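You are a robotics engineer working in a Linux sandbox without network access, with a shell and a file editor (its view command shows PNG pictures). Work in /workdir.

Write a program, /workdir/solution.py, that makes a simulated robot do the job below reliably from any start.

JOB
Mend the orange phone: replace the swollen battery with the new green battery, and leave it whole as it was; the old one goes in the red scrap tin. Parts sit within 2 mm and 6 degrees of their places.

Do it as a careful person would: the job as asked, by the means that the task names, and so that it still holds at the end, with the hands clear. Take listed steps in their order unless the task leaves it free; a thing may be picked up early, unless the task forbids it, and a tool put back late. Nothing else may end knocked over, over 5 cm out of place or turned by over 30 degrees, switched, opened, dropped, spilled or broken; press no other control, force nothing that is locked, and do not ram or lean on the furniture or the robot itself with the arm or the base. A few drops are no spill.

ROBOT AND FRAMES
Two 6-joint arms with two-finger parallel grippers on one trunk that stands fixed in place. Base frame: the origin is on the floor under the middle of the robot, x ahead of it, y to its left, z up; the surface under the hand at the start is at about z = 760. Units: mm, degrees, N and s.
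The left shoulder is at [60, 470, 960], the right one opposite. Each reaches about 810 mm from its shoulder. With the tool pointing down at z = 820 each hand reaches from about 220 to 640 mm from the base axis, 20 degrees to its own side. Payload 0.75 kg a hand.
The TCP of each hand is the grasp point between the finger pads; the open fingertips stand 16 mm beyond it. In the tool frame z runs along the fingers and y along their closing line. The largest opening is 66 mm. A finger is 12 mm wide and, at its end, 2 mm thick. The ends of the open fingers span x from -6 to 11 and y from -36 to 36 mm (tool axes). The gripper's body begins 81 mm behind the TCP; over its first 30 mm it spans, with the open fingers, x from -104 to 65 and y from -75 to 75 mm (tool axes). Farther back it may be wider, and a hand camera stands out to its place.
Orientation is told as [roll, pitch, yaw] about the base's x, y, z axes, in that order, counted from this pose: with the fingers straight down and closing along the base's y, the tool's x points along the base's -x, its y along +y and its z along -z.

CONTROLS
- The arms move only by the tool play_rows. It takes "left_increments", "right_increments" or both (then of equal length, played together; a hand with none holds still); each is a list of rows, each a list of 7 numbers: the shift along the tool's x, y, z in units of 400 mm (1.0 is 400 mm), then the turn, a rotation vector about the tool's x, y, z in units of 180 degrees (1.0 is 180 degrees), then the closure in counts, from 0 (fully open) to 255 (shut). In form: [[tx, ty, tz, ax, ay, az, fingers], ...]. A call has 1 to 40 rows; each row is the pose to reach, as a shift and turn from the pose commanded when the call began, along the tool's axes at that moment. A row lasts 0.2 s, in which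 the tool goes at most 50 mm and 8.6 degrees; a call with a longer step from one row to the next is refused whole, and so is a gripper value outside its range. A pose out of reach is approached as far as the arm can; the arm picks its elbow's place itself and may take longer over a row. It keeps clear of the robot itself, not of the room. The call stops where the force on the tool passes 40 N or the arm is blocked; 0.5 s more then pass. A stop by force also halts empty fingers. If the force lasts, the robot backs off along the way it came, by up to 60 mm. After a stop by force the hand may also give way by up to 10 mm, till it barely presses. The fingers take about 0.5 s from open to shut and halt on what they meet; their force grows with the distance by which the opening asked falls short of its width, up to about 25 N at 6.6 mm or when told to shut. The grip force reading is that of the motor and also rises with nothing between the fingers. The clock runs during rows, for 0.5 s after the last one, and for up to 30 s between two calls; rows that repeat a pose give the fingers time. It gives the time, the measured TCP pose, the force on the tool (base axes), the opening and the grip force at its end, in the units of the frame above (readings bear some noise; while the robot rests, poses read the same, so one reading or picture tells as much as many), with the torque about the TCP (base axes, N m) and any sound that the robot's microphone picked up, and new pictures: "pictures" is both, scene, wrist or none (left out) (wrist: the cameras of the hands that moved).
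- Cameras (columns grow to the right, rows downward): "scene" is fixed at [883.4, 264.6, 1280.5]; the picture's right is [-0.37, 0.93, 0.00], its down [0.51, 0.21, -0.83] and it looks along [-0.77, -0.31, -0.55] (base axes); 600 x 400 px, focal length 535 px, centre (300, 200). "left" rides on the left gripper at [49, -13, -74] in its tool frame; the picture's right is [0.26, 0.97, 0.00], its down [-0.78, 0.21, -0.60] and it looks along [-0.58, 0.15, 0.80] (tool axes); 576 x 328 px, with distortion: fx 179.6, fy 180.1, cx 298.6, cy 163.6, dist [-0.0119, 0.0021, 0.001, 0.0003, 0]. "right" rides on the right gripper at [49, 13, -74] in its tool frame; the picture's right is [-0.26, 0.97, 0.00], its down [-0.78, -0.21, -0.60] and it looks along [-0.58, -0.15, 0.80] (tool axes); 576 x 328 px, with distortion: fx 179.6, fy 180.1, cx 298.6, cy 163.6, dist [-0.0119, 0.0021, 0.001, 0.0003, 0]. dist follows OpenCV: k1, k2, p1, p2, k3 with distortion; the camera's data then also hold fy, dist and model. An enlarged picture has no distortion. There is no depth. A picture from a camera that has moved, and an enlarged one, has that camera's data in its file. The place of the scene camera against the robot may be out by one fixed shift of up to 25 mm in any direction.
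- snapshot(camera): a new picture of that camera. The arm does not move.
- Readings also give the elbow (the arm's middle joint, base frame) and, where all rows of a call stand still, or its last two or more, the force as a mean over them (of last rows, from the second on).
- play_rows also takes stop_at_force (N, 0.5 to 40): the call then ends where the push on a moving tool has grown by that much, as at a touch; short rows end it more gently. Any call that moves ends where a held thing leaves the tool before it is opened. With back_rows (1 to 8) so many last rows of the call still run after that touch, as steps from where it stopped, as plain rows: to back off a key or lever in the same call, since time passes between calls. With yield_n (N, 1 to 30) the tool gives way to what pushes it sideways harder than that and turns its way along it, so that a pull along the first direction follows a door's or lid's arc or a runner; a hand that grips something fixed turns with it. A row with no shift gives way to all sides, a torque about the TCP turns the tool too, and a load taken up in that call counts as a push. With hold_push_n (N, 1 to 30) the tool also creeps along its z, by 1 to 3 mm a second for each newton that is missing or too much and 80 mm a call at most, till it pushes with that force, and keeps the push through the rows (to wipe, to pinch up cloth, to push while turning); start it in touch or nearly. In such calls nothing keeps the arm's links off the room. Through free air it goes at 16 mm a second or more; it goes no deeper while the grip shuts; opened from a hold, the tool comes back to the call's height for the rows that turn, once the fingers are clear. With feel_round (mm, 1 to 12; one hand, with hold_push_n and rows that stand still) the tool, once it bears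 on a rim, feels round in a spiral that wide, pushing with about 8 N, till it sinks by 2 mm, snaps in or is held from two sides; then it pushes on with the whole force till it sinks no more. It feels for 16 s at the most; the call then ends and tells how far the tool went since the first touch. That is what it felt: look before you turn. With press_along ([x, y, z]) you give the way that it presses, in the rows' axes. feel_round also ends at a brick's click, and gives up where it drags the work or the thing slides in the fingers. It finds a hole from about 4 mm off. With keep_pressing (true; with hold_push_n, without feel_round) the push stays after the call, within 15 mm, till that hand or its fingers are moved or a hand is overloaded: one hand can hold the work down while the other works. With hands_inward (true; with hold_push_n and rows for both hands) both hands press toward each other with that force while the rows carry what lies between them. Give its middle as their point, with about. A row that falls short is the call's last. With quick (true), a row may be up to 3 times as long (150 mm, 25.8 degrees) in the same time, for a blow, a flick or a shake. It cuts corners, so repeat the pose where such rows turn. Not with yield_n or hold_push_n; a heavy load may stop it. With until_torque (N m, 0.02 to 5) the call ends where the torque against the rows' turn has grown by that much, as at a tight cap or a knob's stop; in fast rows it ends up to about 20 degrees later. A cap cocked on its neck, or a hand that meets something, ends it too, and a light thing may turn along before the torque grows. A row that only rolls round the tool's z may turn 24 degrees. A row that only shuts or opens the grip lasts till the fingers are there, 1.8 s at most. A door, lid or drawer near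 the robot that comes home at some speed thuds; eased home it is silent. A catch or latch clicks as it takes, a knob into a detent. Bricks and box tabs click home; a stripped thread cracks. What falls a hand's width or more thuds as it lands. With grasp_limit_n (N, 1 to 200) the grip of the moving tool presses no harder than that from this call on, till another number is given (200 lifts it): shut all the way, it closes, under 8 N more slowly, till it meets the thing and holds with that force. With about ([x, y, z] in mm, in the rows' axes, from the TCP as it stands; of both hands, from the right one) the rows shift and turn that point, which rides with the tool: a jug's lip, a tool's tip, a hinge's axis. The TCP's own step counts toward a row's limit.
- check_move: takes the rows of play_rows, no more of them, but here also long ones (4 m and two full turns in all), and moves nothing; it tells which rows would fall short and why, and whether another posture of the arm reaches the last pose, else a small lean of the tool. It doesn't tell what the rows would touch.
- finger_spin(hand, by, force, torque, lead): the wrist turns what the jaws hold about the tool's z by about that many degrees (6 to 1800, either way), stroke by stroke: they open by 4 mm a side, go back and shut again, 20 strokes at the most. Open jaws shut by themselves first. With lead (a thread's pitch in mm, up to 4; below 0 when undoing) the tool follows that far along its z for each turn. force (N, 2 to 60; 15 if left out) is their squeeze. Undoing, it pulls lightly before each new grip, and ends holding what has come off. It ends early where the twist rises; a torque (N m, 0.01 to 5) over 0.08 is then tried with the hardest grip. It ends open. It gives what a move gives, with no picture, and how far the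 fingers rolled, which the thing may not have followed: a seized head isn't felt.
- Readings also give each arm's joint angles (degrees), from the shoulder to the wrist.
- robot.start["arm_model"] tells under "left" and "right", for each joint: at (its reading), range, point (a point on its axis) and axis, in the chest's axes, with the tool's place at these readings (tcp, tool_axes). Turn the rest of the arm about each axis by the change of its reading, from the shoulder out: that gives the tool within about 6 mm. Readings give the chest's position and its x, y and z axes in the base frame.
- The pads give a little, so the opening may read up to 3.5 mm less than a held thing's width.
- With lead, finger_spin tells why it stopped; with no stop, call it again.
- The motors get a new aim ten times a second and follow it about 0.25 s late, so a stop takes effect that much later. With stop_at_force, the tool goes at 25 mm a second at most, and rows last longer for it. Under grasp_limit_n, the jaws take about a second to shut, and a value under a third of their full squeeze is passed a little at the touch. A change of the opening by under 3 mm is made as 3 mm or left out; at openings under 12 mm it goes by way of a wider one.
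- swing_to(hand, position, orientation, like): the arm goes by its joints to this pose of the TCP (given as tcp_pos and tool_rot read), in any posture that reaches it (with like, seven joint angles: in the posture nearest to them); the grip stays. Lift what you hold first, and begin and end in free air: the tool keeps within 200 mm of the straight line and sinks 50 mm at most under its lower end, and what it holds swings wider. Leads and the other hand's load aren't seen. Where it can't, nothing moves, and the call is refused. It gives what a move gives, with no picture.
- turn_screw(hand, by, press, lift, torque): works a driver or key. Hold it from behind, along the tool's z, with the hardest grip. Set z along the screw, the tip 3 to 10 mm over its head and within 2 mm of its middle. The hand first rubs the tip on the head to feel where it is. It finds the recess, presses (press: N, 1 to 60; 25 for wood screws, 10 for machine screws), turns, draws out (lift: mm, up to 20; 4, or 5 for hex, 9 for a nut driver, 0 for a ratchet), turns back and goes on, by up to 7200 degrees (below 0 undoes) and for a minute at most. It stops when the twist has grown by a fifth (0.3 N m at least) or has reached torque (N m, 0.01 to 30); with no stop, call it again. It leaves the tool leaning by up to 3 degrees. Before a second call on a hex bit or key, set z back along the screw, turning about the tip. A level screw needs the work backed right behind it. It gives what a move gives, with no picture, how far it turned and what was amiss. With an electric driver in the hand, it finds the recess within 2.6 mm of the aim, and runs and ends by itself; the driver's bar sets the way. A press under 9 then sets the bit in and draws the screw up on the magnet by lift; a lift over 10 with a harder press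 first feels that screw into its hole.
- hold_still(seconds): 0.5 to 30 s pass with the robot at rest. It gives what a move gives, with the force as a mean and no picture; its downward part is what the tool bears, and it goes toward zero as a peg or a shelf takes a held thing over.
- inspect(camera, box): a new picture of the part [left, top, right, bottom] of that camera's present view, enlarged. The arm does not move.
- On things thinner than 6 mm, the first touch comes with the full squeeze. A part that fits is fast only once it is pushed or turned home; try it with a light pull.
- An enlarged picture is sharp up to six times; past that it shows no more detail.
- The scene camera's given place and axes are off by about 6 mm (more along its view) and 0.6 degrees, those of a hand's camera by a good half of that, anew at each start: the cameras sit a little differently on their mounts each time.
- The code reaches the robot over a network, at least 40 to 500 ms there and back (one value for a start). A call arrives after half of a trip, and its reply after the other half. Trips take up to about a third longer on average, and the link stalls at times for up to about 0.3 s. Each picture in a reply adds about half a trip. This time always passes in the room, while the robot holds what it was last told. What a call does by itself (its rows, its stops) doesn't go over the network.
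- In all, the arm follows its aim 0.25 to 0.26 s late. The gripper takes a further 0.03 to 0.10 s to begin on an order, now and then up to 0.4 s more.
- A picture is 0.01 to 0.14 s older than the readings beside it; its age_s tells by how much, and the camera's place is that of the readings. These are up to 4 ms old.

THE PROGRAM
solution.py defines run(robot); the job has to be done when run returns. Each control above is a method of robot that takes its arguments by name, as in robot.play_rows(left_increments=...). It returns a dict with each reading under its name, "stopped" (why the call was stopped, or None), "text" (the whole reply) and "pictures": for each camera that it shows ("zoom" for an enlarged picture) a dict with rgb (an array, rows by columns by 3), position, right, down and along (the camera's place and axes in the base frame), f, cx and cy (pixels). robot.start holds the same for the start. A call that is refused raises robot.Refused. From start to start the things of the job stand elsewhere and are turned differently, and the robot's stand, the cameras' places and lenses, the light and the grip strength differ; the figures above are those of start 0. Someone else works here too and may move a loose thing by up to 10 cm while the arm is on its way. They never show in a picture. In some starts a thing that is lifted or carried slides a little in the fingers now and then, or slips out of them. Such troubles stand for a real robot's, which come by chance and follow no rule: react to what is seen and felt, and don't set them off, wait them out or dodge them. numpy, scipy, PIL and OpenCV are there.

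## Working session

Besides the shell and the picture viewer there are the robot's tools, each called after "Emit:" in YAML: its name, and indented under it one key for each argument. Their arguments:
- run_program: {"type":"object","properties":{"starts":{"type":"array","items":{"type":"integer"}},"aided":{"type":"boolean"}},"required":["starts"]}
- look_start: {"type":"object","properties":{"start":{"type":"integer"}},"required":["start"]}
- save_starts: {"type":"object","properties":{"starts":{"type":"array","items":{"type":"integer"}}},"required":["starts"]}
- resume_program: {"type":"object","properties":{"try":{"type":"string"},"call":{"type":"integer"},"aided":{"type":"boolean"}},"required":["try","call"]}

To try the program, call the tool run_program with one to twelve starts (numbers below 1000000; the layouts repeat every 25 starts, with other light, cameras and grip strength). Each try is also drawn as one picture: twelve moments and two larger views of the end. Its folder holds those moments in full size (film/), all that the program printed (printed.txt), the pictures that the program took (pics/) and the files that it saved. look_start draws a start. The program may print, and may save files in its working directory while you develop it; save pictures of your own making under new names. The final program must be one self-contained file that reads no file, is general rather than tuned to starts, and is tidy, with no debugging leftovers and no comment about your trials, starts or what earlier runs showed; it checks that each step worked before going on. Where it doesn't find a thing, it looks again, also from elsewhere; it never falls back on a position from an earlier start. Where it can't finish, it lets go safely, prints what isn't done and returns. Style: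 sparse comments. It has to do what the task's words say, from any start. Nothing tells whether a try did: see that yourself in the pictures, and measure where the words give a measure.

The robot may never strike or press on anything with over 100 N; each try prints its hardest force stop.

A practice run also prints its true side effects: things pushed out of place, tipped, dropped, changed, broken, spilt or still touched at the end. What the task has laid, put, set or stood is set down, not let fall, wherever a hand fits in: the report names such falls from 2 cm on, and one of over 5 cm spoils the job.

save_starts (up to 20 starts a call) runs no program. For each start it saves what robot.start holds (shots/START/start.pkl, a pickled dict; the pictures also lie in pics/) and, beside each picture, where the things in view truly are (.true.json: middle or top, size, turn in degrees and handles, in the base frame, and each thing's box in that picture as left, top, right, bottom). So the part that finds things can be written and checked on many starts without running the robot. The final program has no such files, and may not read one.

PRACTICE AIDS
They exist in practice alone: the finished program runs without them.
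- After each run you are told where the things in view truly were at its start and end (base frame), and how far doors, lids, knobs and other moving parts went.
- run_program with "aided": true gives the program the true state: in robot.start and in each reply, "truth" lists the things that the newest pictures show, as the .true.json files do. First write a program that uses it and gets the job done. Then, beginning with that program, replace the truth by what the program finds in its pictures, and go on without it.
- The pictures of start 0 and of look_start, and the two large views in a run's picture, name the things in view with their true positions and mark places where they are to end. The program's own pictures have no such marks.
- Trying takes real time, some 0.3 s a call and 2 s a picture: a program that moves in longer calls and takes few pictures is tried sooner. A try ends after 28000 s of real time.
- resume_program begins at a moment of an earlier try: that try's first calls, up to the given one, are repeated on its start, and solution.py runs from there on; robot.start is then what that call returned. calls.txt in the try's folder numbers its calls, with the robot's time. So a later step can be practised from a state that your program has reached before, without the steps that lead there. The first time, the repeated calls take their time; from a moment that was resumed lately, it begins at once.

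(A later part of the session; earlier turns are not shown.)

```bash
cd /workdir && cat src/plan.py src/bench.py
```

```text
HOLD = tips(30, 0, 3.5, 32)
BAY = pose(-10, 0, 6.5)
CARRY = BENCH + 36
PLAY = 11
END_GRIP = tips(20, 0, 4, 33)
STANDING_UP = [tips(20, 0, 12 + 46 * math.sin(math.radians(a)), 33 - a) for a in (0, 30, 60, 93)]
LAYING_OVER = [tips(22 + 46 * math.cos(math.radians(a)), 0, 46 * math.sin(math.radians(a)), a / 4 - 83) for a in range(93, 166, 12)]


def grips(places, height, pitches, yaws=(0, 180), cost=0):
    """Poses of the fingertips on a thing, each with a cost that grows along the lists."""
    return [(cost + 0.5 * i + 0.1 * j + 0.3 * k, tips(u, 0, height + 5 * abs(math.sin(math.radians(p))), p, yaw))
            for i, u in enumerate(places) for j, p in enumerate(pitches) for k, yaw in enumerate(yaws)]


def crowding(gap, least, ample):
    return np.where(gap < least, np.inf, 3 * rise(gap, ample, least) ** 2)


def cheapest(options, what):
    best = min(options, key=lambda option: option[0], default=(np.inf,))
    if best[0] == np.inf:
        raise Trouble('found no ' + what)
    return best


class Site:
    """The things on the bench, and the choice of places, hands and grips for them."""

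    def __init__(s, hands):
        s.hands, s.bench = hands, None
        pitches = (10, 0, 20, -10, 30, -20)
        handling = dict(grips=grips((0,), 1.6, pitches), seat=BAY, pull=tips(-2, 0, 1.8, 18, 180),
                        spares=grips((-14, 12), 1.6, pitches, cost=1.2) + grips((0,), 1.6, pitches, (90, -90), 1.5))
        s.phone = Thing('phone', SHUT, grips=grips((0, 14), 2.5, (0, 10, -10, 20, 30, -20)))
        s.door = Thing('door', DOOR, grips=grips((-8,), 0.7, (20, 10, 30, 0), (180,)),
                       spares=grips((-8, -32, 14), 0.7, pitches, (180, 0), 0.6), seat=pose(z=9), pull=tips(-8, 0, 1.2, 21, 180))
        s.old = Thing('swollen battery', OLD, OLD_BACK, **handling)
        s.new = Thing('new battery', NEW, NEW_BACK, BENCH + REST.top, **handling)
        s.tin, s.rest = Thing('tin', TIN), Thing('battery rest', REST)
        s.things = [s.phone, s.new, s.tin, s.door, s.old, s.rest]
        for part in (s.door, s.old):
            s.assign(part, s.phone, part.seat)

    def assign(s, thing, within, place):
        thing.within, thing.place, thing.misses, thing.upsets = within, place, 0, 0
        s.phone.kind = shut_phone(s.door.place) if s.door.within is s.phone else OPEN

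    def lying(s, but=None):
        return [thing for thing in s.things if thing.within is None and thing is not but]

    def held(s, hand):
        return next((thing for thing in s.things if thing.within is hand), None)

    def clear(s, thing):
        return all(other.gap(thing.footprint(thing.T)).min() > 8 for other in s.lying(but=thing))

    def scrapped(s):
        note('scrapped', s.tin.gap(s.old.box() * (1, 1, 0)).max(), (s.old.T - s.tin.T)[2, 3])  #DEV
        overhang = s.tin.gap(s.old.box() * (1, 1, 0)).max()
        return overhang < 3 and (s.old.T - s.tin.T)[2, 3] < (9 if overhang < -2 else 6)

    def places(s, thing, headings, centre=(400, 20), span=(140, 300)):
        """Level poses on the bench that are free for a thing, each with a cost for being cramped."""
        middles = lattice(*(c + np.arange(-r, r + 1, 10) for c, r in zip(centre, span)), (BENCH,))
        found = []
        for yaw in headings:
            R = pose(yaw=yaw)[:3, :3]
            P = middles[:, None] + thing.kind.sole @ R.T
            cost = crowding(s.bench.margin(P).min(1), 12, 50)
            for other in s.lying(but=thing):
                cost += crowding(other.gap(P).min(1), 10, 45)
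            found += [(c, frame(R, p)) for c, p in zip(cost, middles) if c < np.inf]
        return found

    def clearances(s, thing, T, grip):
        """The other things, each with its distance from the open fingers."""
        fingers = [finger_corners(thing.kind.span(grip) + PLAY, side, (0, 8, 16, 24, 32)) for side in (-1, 1)]
        P = apply(T @ grip, np.vstack(fingers))
        return [(other, other.gap(P).min()) for other in s.lying(but=thing) if not other.covers(T)]

    def hindrance(s, thing, T, grip):
        return sum(3 * rise(gap, 12, 0) ** 2 for _, gap in s.clearances(thing, T, grip))

    def overtopped(s, thing, grip):
        """By how much the things near the open fingers stand higher than the one to be gripped."""
        tops = [other.box()[:, 2].max() for other, gap in s.clearances(thing, thing.T, grip) if gap < 12]
        return np.clip(max(tops, default=0) - thing.box()[:, 2].max(), 0, 20)

    def hemming(s, thing, grip, near):
        """The other things this near the open fingers, if the thing lies flat on the bench beside them."""
        if thing.within or any(other.covers(thing.T) for other in s.lying(but=thing)):
            return []
        return [other for other, gap in s.clearances(thing, thing.T, grip)
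                if gap < near and lean_of(thing.T) < (20 if other is s.tin else 9)]

    def way_out(s, thing, grip):
        """The shift along the closing line that gives a thing the most room."""
        def room(shift):
            sole = thing.footprint(thing.T @ frame(p=shift * grip[:3, 1]))
            return min(s.bench.margin(sole).min() + 8, *(other.gap(sole).min() for other in s.lying(but=thing))) - abs(shift) / 5

        return max((0, -12, 12, -20, 20), key=room)

    def route(s, thing, start, goals, seating=False):
        """The best way to bring a thing to one of the goals: its cost, the hand, the grip and the goal."""
        best = np.inf, None, None, None
        ways = [(cost + hand.strain(start @ grip, goal @ grip), hand, grip, goal)
                for hand in s.hands for cost, grip in thing.grips + thing.spares * (not seating) for goal in goals]
        for cost, hand, grip, goal in sorted(ways, key=lambda way: way[0]):
            if cost >= best[0]:
                break
            cost += s.hindrance(thing, start, grip) + s.hindrance(thing, goal, grip)
            best = min(best, (cost, hand, grip, goal), key=lambda way: way[0])
        return best

    def stopover(s, thing, goals, seating):
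        """A place to change hands or grips on the way to the goals."""
        places = sorted(s.places(thing, range(0, 360, 30), span=(140, 120)), key=lambda place: place[0] + place[1][0, 3] / 100)
        ways = ((cost + s.route(thing, thing.T, [T])[0] + s.route(thing, T, goals, seating)[0], T) for cost, T in places[:700:7])
        return cheapest(ways, f'way to carry the {thing.name}')[1]

    def roles(s, T):
        """The cost of opening the phone at this pose, the hand that holds it down and the hand that pulls."""
        return min(((holder.strain(T @ HOLD) + max(worker.strain(T @ part.seat @ part.pull) for part in (s.door, s.old)), holder, worker)
                    for holder, worker in (s.hands, s.hands[::-1])), key=lambda roles: roles[0])

    def in_tin(s):
        return [level(s.tin.T) @ pose(z=4, yaw=yaw) for yaw in range(0, 360, 30)]

    def workplace(s):
        """A pose of the phone that both hands reach well, near to the tin and the new battery."""
        def onward(T):
            worker, pull = s.roles(T)[2], s.old.pull
            to_tin = min(worker.strain(T @ BAY @ pull, goal @ pull) for goal in s.in_tin())
            return min(to_tin, 3) + min(s.route(s.new, s.new.T, [T @ BAY], True)[0], 4) + min(s.route(s.phone, s.phone.T, [T])[0], 5)

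        headings = [side + turn for side in (-90, 90) for turn in range(-40, 41, 10)]
        places = [(cost + s.roles(T)[0] + s.hindrance(s.phone, T, HOLD), T) for cost, T in s.places(s.phone, headings, (360, 0), (100, 100))
                  if s.roles(T)[0] < np.inf]
        places = sorted(places, key=lambda place: place[0])[:600:3]
        return cheapest(((cost + onward(T), T) for cost, T in places), 'place on the bench that both hands reach')[1]

    def aside(s, thing, onward=lambda T: 0):
        """A free place near the hand for what it holds."""
        hand, T = thing.within, thing.T
        grip = inv(thing.place)
        places = [(cost + onward(P), P) for cost, P in s.places(thing, heading(T) + np.arange(-90, 91, 30))]
        return cheapest(((cost + 2 * hand.effort(P @ grip) + np.linalg.norm((P - T)[:2, 3]) / 150 + (1 - P[:3, 0] @ T[:3, 0]) / 2, P)
                         for cost, P in places), f'free place for the {thing.name}')[1]

    def turning(s, T):
        """The cost of turning a battery over at this pose, the hand for it and the pose with the end to be gripped ahead."""
        def cost(hand, A):
            path = [A @ G for G in (END_GRIP, STANDING_UP[1], LAYING_OVER[0], LAYING_OVER[-1])]
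            return 2 * hand.strain(*path) + rise(s.bench.margin(apply(A, [(140, 0, 0), (-110, 0, 0)])), 30, 0).sum()

        return min(((cost(hand, A), hand, A) for hand in s.hands for A in (T, T @ pose(yaw=180))), key=lambda way: way[0])

    def lookout(s, part):
        """Where to hold a part near its seat so that the hand sees most of the phone; after a miss, a new place."""
        hand, grip, seat = part.within, inv(part.place), s.phone.T @ part.seat
        marks = np.vstack(list(OPEN.patches.values()))[::5]
        P = apply(raised(s.phone.T, OPEN.face), marks * (1, 1, 0))
        options = []
        for u, v in lattice(range(-45, 46, 15), range(-75, 76, 25)):
            T = pose(*seat[:2, 3], CARRY, yaw=heading(seat)) @ pose(u, v)
            unseen = np.average(~hand.would_see(T @ grip, P, apply(T, part.kind.corners)), weights=np.abs(marks[:, 2]))
            overhang = rise(s.bench.margin(apply(T, part.kind.sole)).min(), 25, 0)
            way = np.linalg.norm((T - part.T)[:2, 3])
            options.append((5 * (unseen + overhang) + hand.effort(T @ grip) + way / 300 + s.phone.misses * (way < 40), T))
        return cheapest(options, 'view of the phone')[1]

    def near(s, thing, home):
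        """The free place nearest to where a thing lay."""
        places = s.places(thing, [heading(home)], home[:2, 3], (100, 100))
        return cheapest(((cost + np.linalg.norm((T - home)[:2, 3]) / 4, T) for cost, T in places), f'free place for the {thing.name}')[1]

    def parking(s, hand, eye):
        """A pose to the hand's own side in which the arm hides the work least from the scene camera."""
        targets = np.vstack([lattice((300, 400, 500), (-100, 0, 100), (BENCH,))] + [thing.T[:3, 3] for thing in s.lying()])
        rays = (targets - eye) / np.linalg.norm(targets - eye, axis=1)[:, None]
        side = 1 if hand.side == 'left' else -1
        options = []
        for x, y, z in lattice((230, 300, 370, 440), (220, 280, 340), (960, 1060)):
            T = tips(x, side * y, z)
            if hand.strain(T) < np.inf:
                joints = np.vstack([hand.chain.forward(hand.chain.guess(T))[2], T[:3, 3]])
                links = np.linspace(joints[1:-1], joints[2:], 6).reshape(-1, 1, 3)
                hidden = rise(np.linalg.norm(np.cross(links - eye, rays), axis=-1).min(0), 130, 40).sum()
                outside = max(y + 70 - abs(s.bench.ends[int(side > 0)]), 0)
                options.append((hidden + outside / 10 + np.linalg.norm((x - 300, y - 280, z - 960)) / 200, T))
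        return cheapest(options, 'place to park')[1]


class Thing:
    """A thing where it was last seen; `place` is its pose in the hand or the phone that has it, if any.

    `misses` counts the looks that failed, `upsets` the drops and failed grips after which it may lie askew.
    Its `grips` also serve to seat it, its `spares` only to move it. Its `kind` is its `back` while it lies upside down.
    """

    def __init__(s, name, kind, back=None, z=BENCH, grips=(), spares=(), seat=None, pull=None):
        s.name, s.kind, s.front, s.back, s.seat, s.pull = name, kind, kind, back, seat, pull
        s.grips, s.spares = list(grips), list(spares)
        s.within, s.place, s.misses, s.upsets = None, pose(420, 60, z), 1, 0

    @property
    def T(s):
        return s.place if s.within is None else s.within.T @ s.place

    @T.setter
    def T(s, T):
        s.place = T if s.within is None else inv(s.within.T) @ T

    def pass_to(s, within):
        T, s.within = s.T, within
        s.T = T

    def clamped(s):
        """The pose with its sides flat between the jaws that hold it."""
        G = inv(s.place) @ DOWN
        turn = pose(yaw=90 * round(heading(G) / 90))
        G = inv(turn) @ G
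        return s.within.T @ inv(turn @ tips(G[0, 3], 0, G[2, 3], -math.degrees(math.asin(G[2, 0]))))

    def box(s):
        return apply(s.T, s.kind.corners)

    def footprint(s, T):
        return apply(pose(*T[:2, 3], BENCH, yaw=heading(T)), s.kind.sole)

    def gap(s, P):
        """The distance of points from the thing's box, below zero inside it."""
        local = apply(inv(level(s.T)), P)
        out = np.maximum(s.kind.low - local, local - s.kind.high)
        out[..., 2] = local[..., 2] - s.kind.top
        return np.linalg.norm(np.maximum(out, 0), axis=-1) + np.minimum(out.max(-1), 0)

    def tried(s, grip):
        """Makes a grip dearer, and after an upset all grips at the same place."""
        def spot(G):
            return G[0, 3], s.kind.span(G)

        for known in (s.grips, s.spares):
            known[:] = [(cost + 0.4 * (G is grip) + 0.7 * (s.upsets and spot(G) == spot(grip)), G) for cost, G in known]

    def covers(s, T):
        return s.gap(np.r_[T[:2, 3], BENCH]) < 0


def cast(eye, P, z):
    """Where points appear at this height, seen from the eye."""
    return eye + (P - eye) * (z - eye[2]) / (P[..., 2:] - eye[2])


def at_height(pic, T, z):
    return pose(*cast(pic.place[:3, 3], T[:3, 3], z), yaw=heading(T))


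class Bench:
    """A map of how far each place on the bench is from its edge and from clutter."""
    XS, YS = np.arange(150, 700, CELL), np.arange(-450, 520, CELL)

    def __init__(s, pic, things):
        P = lattice(s.XS, s.YS, (BENCH,)).reshape(len(s.XS), -1, 3)
        rgb = cv2.medianBlur(sample(pic.rgb, pic.pixels(P), outside=0), 5)
        total = rgb.sum(-1) + 30
        covered = np.zeros(total.shape, np.uint8)
        for thing in things:
            cells = s.cells(cast(pic.place[:3, 3], thing.box(), BENCH))
            cv2.fillConvexPoly(covered, cv2.convexHull(cells.astype(np.int32)), 1)
        beside = (cv2.dilate(covered, square(31)) > 0) & (total > 60)
        covered = cv2.dilate(covered, square(17)) > 0
        beside &= ~covered
        hue, light = (rgb[..., 0] - rgb[..., 1]) / total, total / np.median(total[beside])
        even = cv2.morphologyEx(light, cv2.MORPH_GRADIENT, square(5)) < 0.2
        bare = even & (light > 0.68) & (np.abs(hue - np.median(hue[beside])) < 0.05)
        labels = cv2.connectedComponents(cv2.morphologyEx((bare | covered).astype(np.uint8), cv2.MORPH_OPEN, square(9)))[1]
        bare = labels == np.bincount(labels[covered]).argmax()
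        holes = cv2.connectedComponents((~bare).astype(np.uint8))[1]
        bare |= ~np.isin(holes, holes[cv2.erode((~bare).astype(np.uint8), square(8)) > 0])
        hull = np.zeros(total.shape, np.uint8)
        cv2.fillConvexPoly(hull, cv2.convexHull(np.argwhere(bare & ~covered)[:, ::-1].astype(np.int32)), 1)
        s.room = cv2.distanceTransform(np.pad(hull * bare, 1), cv2.DIST_L2, 5)[1:-1, 1:-1] * CELL
        s.ends = s.YS[np.flatnonzero(hull.any(0))[[0, -1]]]
        s.shift = np.zeros(3)

    def cells(s, P):
        return (P[..., 1::-1] - (s.YS[0], s.XS[0])) / CELL

    def margin(s, P):
        return sample(s.room, s.cells(P - s.shift), outside=0)
```

```bash
cd /workdir && cat src/geo.py src/arm.py
```

```text
"""Replaces the swollen battery of the orange phone.

Lengths are in mm and angles in degrees. A thing's frame lies at the middle of its underside,
x toward the lens or the contacts; the door's frame is the phone's, raised to the deck.
"""
import contextlib
import math

import cv2
import numpy as np
from scipy.spatial.transform import Rotation


class Trouble(Exception):
    pass


def frame(R=np.eye(3), p=(0, 0, 0)):
    T = np.eye(4)
    T[:3, :3], T[:3, 3] = R, p
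    return T


def pose(x=0, y=0, z=0, roll=0, pitch=0, yaw=0):
    return frame(Rotation.from_euler('xyz', (roll, pitch, yaw), degrees=True).as_matrix(), (x, y, z))


def inv(T):
    return frame(T[:3, :3].T, -T[:3, :3].T @ T[:3, 3])


def apply(T, P):
    return np.asarray(P, float) @ T[:3, :3].T + T[:3, 3]


def delta(x):
    return frame(Rotation.from_rotvec(x[3:], degrees=True).as_matrix(), x[:3])


def undelta(T):
    return np.r_[T[:3, 3], Rotation.from_matrix(T[:3, :3]).as_rotvec(degrees=True)]


def error(A, B):
    """Shift and turn from B to A, in the axes that both are given in."""
    return np.r_[A[:3, 3] - B[:3, 3], Rotation.from_matrix(A[:3, :3] @ B[:3, :3].T).as_rotvec(degrees=True)]


def upright(axes):
    U, _, V = np.linalg.svd(np.array(axes, float).T)
    return U @ V


def heading(T):
    return np.degrees(np.arctan2(T[1, 0], T[0, 0]))


def lean_of(T):
    return np.degrees(np.arccos(np.clip(T[2, 2], -1, 1)))


def level(T):
    return pose(*T[:3, 3], yaw=heading(T))


def raised(T, dz):
    return frame(p=(0, 0, dz)) @ T


def moved(A, B, by=22, turn=15):
    return np.linalg.norm((A - B)[:2, 3]) > by or abs((heading(A) - heading(B) + 180) % 360 - 180) > turn


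def lattice(*axes):
    return np.stack(np.meshgrid(*axes, indexing='ij'), -1).reshape(-1, len(axes)).astype(float)


BENCH = 760
UP = np.array([0, 0, 1.0])
DOWN = frame(np.diag([-1.0, 1.0, -1.0]))
TIP = frame(p=(4.5, 0, 16))


def tips(x=0, y=0, z=0, pitch=0, yaw=0):
    """A pose of the fingertips; a positive pitch leans the hand away from its camera."""
    return pose(x, y, z, 0, pitch, yaw) @ DOWN



SAG = np.array([0, 0.5, 0.1, 0, 0, 0])
BAND = np.array([0.15, 1.0, 0.4, 0.15, 0.15, 0.12])
NEGLIGIBLE = np.array([0.04, 0.04, 0.08, 0.15, 0.12, 0.25])
STIFFNESS = np.array([1.3, 4.5, 3.7, 0.9, 2.6, 0.15])
SPARE = np.array([10, 4, 5, 10, 5, 12])
WIDE = 66
TOUCH = 6
BULGES = np.array([(-108, -15, -97), (-108, 15, -97), (50, 0, -75), (0, -55, -50), (0, 55, -50)])
STAND_FRONT, STAND_TOP = 215, 820


class Chain:
    """Kinematics of one arm's six joints, out to the fingertips."""

    def __init__(s, start, side):
        m = start['arm_model'][side]
        s.used = use = np.linalg.norm(m['axis'], axis=1) > 0.5
        s.at, s.range = np.array(m['at'])[use], np.array(m['range'])[use]
        s.point = np.array(m['point'])[use] + start['chest position']
        s.axis = np.array(m['axis'])[use]
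        s.axis /= np.linalg.norm(s.axis, axis=1)[:, None]
        s.tip = frame(upright(m['tool_axes']), np.add(m['tcp'], start['chest position'])) @ TIP
        middle = s.point[4] + s.axis[4] * ((s.point[5] - s.point[4]) @ s.axis[4])
        s.wrist = apply(inv(s.tip), middle)
        s.links = np.linalg.norm([s.point[2] - s.point[1], middle - s.point[2]], axis=1)
        s.zeros = s.posture(s.tip)
        s.signs = np.sign((s.posture(s.fk(s.at + 2)) - s.zeros + 180) % 360 - 180)

    def forward(s, q):
        T, axes, points = np.eye(4), [], []
        turns = Rotation.from_rotvec(s.axis * (q - s.at)[:, None], degrees=True).as_matrix()
        for a, p, R in zip(s.axis, s.point, turns):
            axes.append(T[:3, :3] @ a)
            points.append(apply(T, p))
            T = T @ frame(R, p - R @ p)
        T, axes = T @ s.tip, np.array(axes)
        return T, np.vstack([np.cross(axes, T[:3, 3] - points).T * np.pi / 180, axes.T]), points

    def fk(s, q):
        return s.forward(q)[0]

    def posture(s, T):
        """The joint angles in closed form, but for their zeros and signs; None out of reach."""
        x, y, h = T[:3, :3] @ s.wrist + T[:3, 3] - s.point[1]
        upper, fore = s.links
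        chord = math.hypot(x, y, h)
        if not 150 < chord < upper + fore - 1:
            return None
        azimuth, slope = math.atan2(y, x), math.acos(h / chord)
        shoulder = slope - math.acos((upper ** 2 + chord ** 2 - fore ** 2) / (2 * upper * chord))
        elbow = slope + math.acos((fore ** 2 + chord ** 2 - upper ** 2) / (2 * fore * chord))
        c, n, C, N = math.cos(azimuth), math.sin(azimuth), math.cos(elbow), math.sin(elbow)
        R = np.array([[c * C, n * C, -N], [-n, c, 0], [c * N, n * N, C]]) @ T[:3, :3]
        return np.degrees([azimuth, shoulder, elbow - shoulder, math.atan2(R[1, 2], R[0, 2]),
                           math.acos(min(R[2, 2], 1)), math.atan2(R[2, 1], -R[2, 0])])

    def guess(s, T):
        angles = s.posture(T)
        return None if angles is None else (s.at + s.signs * (angles - s.zeros) + 180) % 360 - 180

    def strain(s, poses, twists):
        """Near zero for easy poses, above one near a limit of the arm, low over the stand or with much turning."""
        cost = 0
        for T in poses:
            q, P = s.guess(T), apply(T, BULGES)
            headroom = P[P[:, 0] < STAND_FRONT, 2].min(initial=np.inf) - STAND_TOP
            if not s.within(q, SPARE) or abs(q[3]) > 85 or q[4] < 14 or headroom < 15:
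                return np.inf
            cost += max(1 - (s.range[1, 1] - q[1] - SPARE[1]) / 18, 0) ** 2 + 0.5 * (q[5] / 150) ** 8 + (q[3] / 70) ** 4
            cost += 3 * (headroom < 48)
            twists.append(q[5] - q[0])
        return cost + (np.ptp(twists) / 170) ** 4

    def ik(s, T, q=None):
        q = s.guess(T) if q is None else q
        if q is None:
            return None
        for _ in range(40):
            A, J, _ = s.forward(q)
            e = error(T, A)
            if np.abs(e).max() < 0.003:
                return q
            step = np.linalg.solve(J.T @ J + 1e-4 * np.eye(6), J.T @ e)
            q = q + step * min(1, 20 / np.abs(step).max())
        return None

    def nearest(s, T):
        """The joint angles for a pose, or for one close by if it lies just out of reach; else None."""
        chord = apply(T, s.wrist) - s.point[1]
        length = np.linalg.norm(chord)
        q = s.ik(frame(p=-chord / length * np.clip(length + 5 - s.links.sum(), 0, 20)) @ T)
        return np.clip(q, s.range[:, 0] + 2, s.range[:, 1] - 2) if s.within(q, -1) else None

    def within(s, q, margin):
        return q is not None and np.all((q > s.range[:, 0] + margin) & (q < s.range[:, 1] - margin))


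class Rig:
    """Both hands; `catches` counts the latches heard to take, less those heard to let go."""

    def __init__(s, robot):
        s.robot, s.catches = robot, 0
        s.hands = [Hand(s, side) for side in ('left', 'right')]

    def call(s, control, **arguments):
        reply = getattr(s.robot, control)(**arguments)
        heard = ' '.join(line for line in reply['text'].split('\n') if line.startswith('heard'))
        s.catches += heard.count('snap') - heard.count('pop')
        if heard and control != 'play_rows': note('HEARD in', control, heard)  #DEV
        return reply

    def play(s, paths, hold=0):
        """Plays a list of commanded poses for each hand given."""
        count = max(map(len, paths.values())) + hold
        for first in range(0, count, 40):
            part = {h: (p + p[-1:] * count)[first:min(first + 40, count)] for h, p in paths.items()}
            reply = s.call('play_rows', **{h.side + '_increments': h.rows(p) for h, p in part.items()})
            lost = bool(reply['stopped']) or 'out of reach' in reply['text']
            for h in s.hands:
                reset = bool(reply['stopped']) or (lost and h in part)
                h.update(reply, None if reset else part[h][-1] if h in part else h.command)
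            log(s, part, reply)  #DEV
            if lost:
                raise Trouble(reply['stopped'] or 'a pose was out of reach')

    def load(s, forces):
        """Adds a force to what each given hand exerts, by bending its joints' aims."""
        bends = {h: force @ h.chain.forward(h.q)[1][:3] * 0.18 / np.pi / STIFFNESS for h, force in forces.items()}
        s.play({h: h.ramp(h.aim + bend, 4) for h, bend in bends.items()}, hold=3)

    def relax(s, *hands):
        if hands:
            s.play({h: h.ramp(h.q - SAG, 6) for h in hands}, hold=1)


class Hand:
    """T is the fingertips' pose: the motors' reading, put right in lean and height by what the camera saw."""

    def __init__(s, rig, side):
        s.rig, s.side = rig, side
        start = rig.robot.start
        s.chain = Chain(start, side)
        s.asked, s.span, s.skew, s.lift = WIDE, 0, np.eye(3), 0
        s.update(start, None)
        s.view = Picture(start['pictures'][side])
        s.mount = inv(s.T) @ s.view.place

    @property
    def T(s):
        return frame(s.skew @ s.reading[:3, :3], s.reading[:3, 3] + (0, 0, s.lift))

    def raw(s, T):
        return frame(s.skew.T @ T[:3, :3], T[:3, 3] - (0, 0, s.lift))

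    def true_up(s, T):
        """Takes the measure from a thing seen flat on the bench, and gives its pose anew."""
        seen = inv(s.T) @ T
        s.skew = level(T)[:3, :3] @ T[:3, :3].T @ s.skew
        s.lift += BENCH - (s.T @ seen)[2, 3]
        return s.T @ seen

    def strain(s, *poses):
        return s.chain.strain([s.raw(T) for T in poses], [])

    def effort(s, T):
        """The strain of a pose that is reached from the present one."""
        return s.chain.strain([s.raw(T)], [s.q[5] - s.q[0]])

    def update(s, reply, command):
        def read(name):
            return reply[f'{s.side}_{name}']
        s.reading = pose(*read('tcp_pos'), *read('tool_rot')) @ DOWN @ TIP
        s.force = np.array(reply.get(s.side + '_mean force', read('ft_force')), float)
        s.opening = read('opening')
        angles = np.array(read('joint angles'))[s.chain.used]
        q = s.chain.ik(s.reading, angles)
        q = angles if q is None else q
        aim = None if command is None else s.chain.ik(command, q)
        if aim is None:
            aim, s.slack = q, np.clip(SAG, -BAND, BAND)
        else:
            s.slack = np.clip(s.slack + aim - s.aim - (q - s.q), -BAND, BAND)
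        s.q, s.aim, s.command = q, aim, s.reading if command is None else command

    def rows(s, path):
        start = TIP @ inv(s.command)
        fingers = int(round(255 * (1 - s.asked / WIDE)))
        steps = [undelta(start @ T @ inv(TIP)) for T in path]
        return [[*map(float, x[:3] / 400), *map(float, x[3:] / 180), fingers] for x in steps]

    def ramp(s, aim, speed=8):
        """Commands that lead gently from the present joint aims to these."""
        x = undelta(inv(s.command) @ s.chain.fk(aim))
        n = int(max(np.linalg.norm(x[:3]) / speed, np.linalg.norm(x[3:]) / 4)) + 1
        return [s.chain.fk(s.aim + (aim - s.aim) * k / n) for k in range(1, n + 1)]

    def travel(s, *goals, speed=25, load=np.zeros((1, 3))):
        """Goes along straight lines, higher where a load would swing down, and leads each joint by its friction's lag."""
        q, T, slack, path = s.q, s.reading, s.slack, []
        surplus = s.aim - (q + slack - SAG)
        for end in (s.chain.nearest(s.raw(goal)) for goal in goals):
            if end is None:
                raise Trouble(f'the {s.side} hand cannot reach there')
            goal = s.chain.fk(end)
            n = int(max(np.linalg.norm(goal[:3, 3] - T[:3, 3]) / speed, np.abs(end - q).max() / 5, 2)) + 1
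            last = q
            for t in np.arange(1, n + 1) / n:
                guess = q + (end - q) * t
                via = frame(s.chain.fk(guess)[:3, :3], T[:3, 3] + (goal - T)[:3, 3] * t)
                dip = np.dot([apply(A, load)[:, 2].min() for A in (T, goal, via)], (1 - t, t, -1))
                here = s.chain.ik(raised(via, max(dip, 0)), guess)
                here = here if s.chain.within(here, 1.5) else guess
                slack = np.clip(slack + 3 * (here - last), -BAND, BAND)
                surplus, last = surplus * 0.5, here
                path.append(s.chain.fk(here + slack - SAG + surplus))
            q, T = end, goal
        s.rig.play({s: smoothed(s.command, path)}, hold=1)

    def nudge(s, goal, gain=0.75):
        """One correction toward a goal. Tells whether the tips bear on something that keeps them from sinking."""
        height, end = s.T[2, 3], s.chain.ik(s.raw(goal), s.q)
        if not s.chain.within(end, 1):
            raise Trouble(f'the {s.side} hand cannot reach there')
        e = end - s.q
        step = np.where(np.abs(e) > NEGLIGIBLE, e * gain + (np.sign(e) * BAND - s.slack) * 0.7, 0)
        s.rig.play({s: s.ramp(s.aim + step, 15)})
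        return s.force[2] > (TOUCH if s.T[2, 3] > max(height - 0.4, goal[2, 3]) else 2 * TOUCH)

    def settle(s, goal, tolerance):
        """Corrects until the tips are within these bounds along, across and above the goal."""
        axes = level(goal @ DOWN)[:3, :3]
        for _ in range(12):
            e = error(s.T, goal)
            if np.all(np.abs(e[:3] @ axes) < tolerance) and np.abs(e[3:]).max() < 1.2 or s.nudge(goal):
                break
        note(s.side, 'settled', _, error(s.T, goal)[:3] @ axes, e[3:], 'F', s.force)  #DEV

    def lower(s, goal, step=1.5):
        """Sinks toward the goal in short steps until it bears on something."""
        for _ in range(30):
            above = s.T[2, 3] - goal[2, 3]
            if above < 0.3 or s.nudge(raised(goal, max(above - step / 0.75, 0))):
                break
        note(s.side, 'lowered', _, error(s.T, goal), 'F', s.force)  #DEV

    def jaws(s, opening):
        s.asked = opening
        s.rig.play({s: [s.command]}, hold=5 if opening == 0 else 3)

    def holds(s):
        return abs(s.opening + 0.5 - s.span) < 3

    def picture(s, around=None, margin=10):
        """The camera's whole view, or the part round these points enlarged."""
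        s.view.place = s.T @ s.mount
        if around is None:
            data = s.rig.call('snapshot', camera=s.side)['pictures'][s.side]
        else:
            full = np.array(s.view.rgb.shape[1::-1])
            uv = np.clip(s.view.pixels(around), 0, full)
            lo, hi = uv.min(0) - margin, uv.max(0) + margin
            size = full * np.clip(((hi - lo) / full).max(), 1 / 6, 1)
            lo = np.clip((lo + hi - size) / 2, 0, full - size)
            data = s.rig.call('inspect', camera=s.side, box=[int(x) for x in (*lo, *(lo + size))])['pictures']['zoom']
        return s.masked(Picture(data), s.T)

    def masked(s, pic, T):
        pic.place, pic.hidden[:] = T @ s.mount, 0
        for side in (-1, 1):
            pic.hide(apply(T, finger_corners(s.opening, side)))
        return pic

    def would_see(s, T, P, body):
        """Which points would show with the tips at this pose and a body in the way."""
        s.masked(s.view, T).hide(body)
        return s.view.shows(s.view.pixels(P))

    def calibrate(s):
        """Finds where the camera really sits from its view of the open fingers."""
        shape = finger_edges(s.opening)
        pic = s.picture(apply(s.T, shape(None)[0]), 22)
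        pic.hidden[:] = 0
        span = np.arange(-12, 12.1, 1.5)
        T = best_shift(pic, s.T, shape, lattice(span, span, span), 5)
        T, share = fit(pic, T, shape, (8, 4, 3, 2), (50, 50, 50, 2, 2, 2))
        note(s.side, 'calibration', undelta(inv(s.T) @ T), share)  #DEV
        if share > 0.7:
            s.mount = inv(T) @ pic.place
        return share > 0.7


def smoothed(start, path):
    """The path with poses put in where a step would be too long for one row."""
    out = []
    for T in path:
        x = undelta(inv(start) @ T)
        n = int(max(np.linalg.norm(x[:3]) / 40, np.linalg.norm(x[3:]) / 8)) + 1
        out += [start @ delta(x * k / n) for k in range(1, n + 1)]
        start = T
    return out
```

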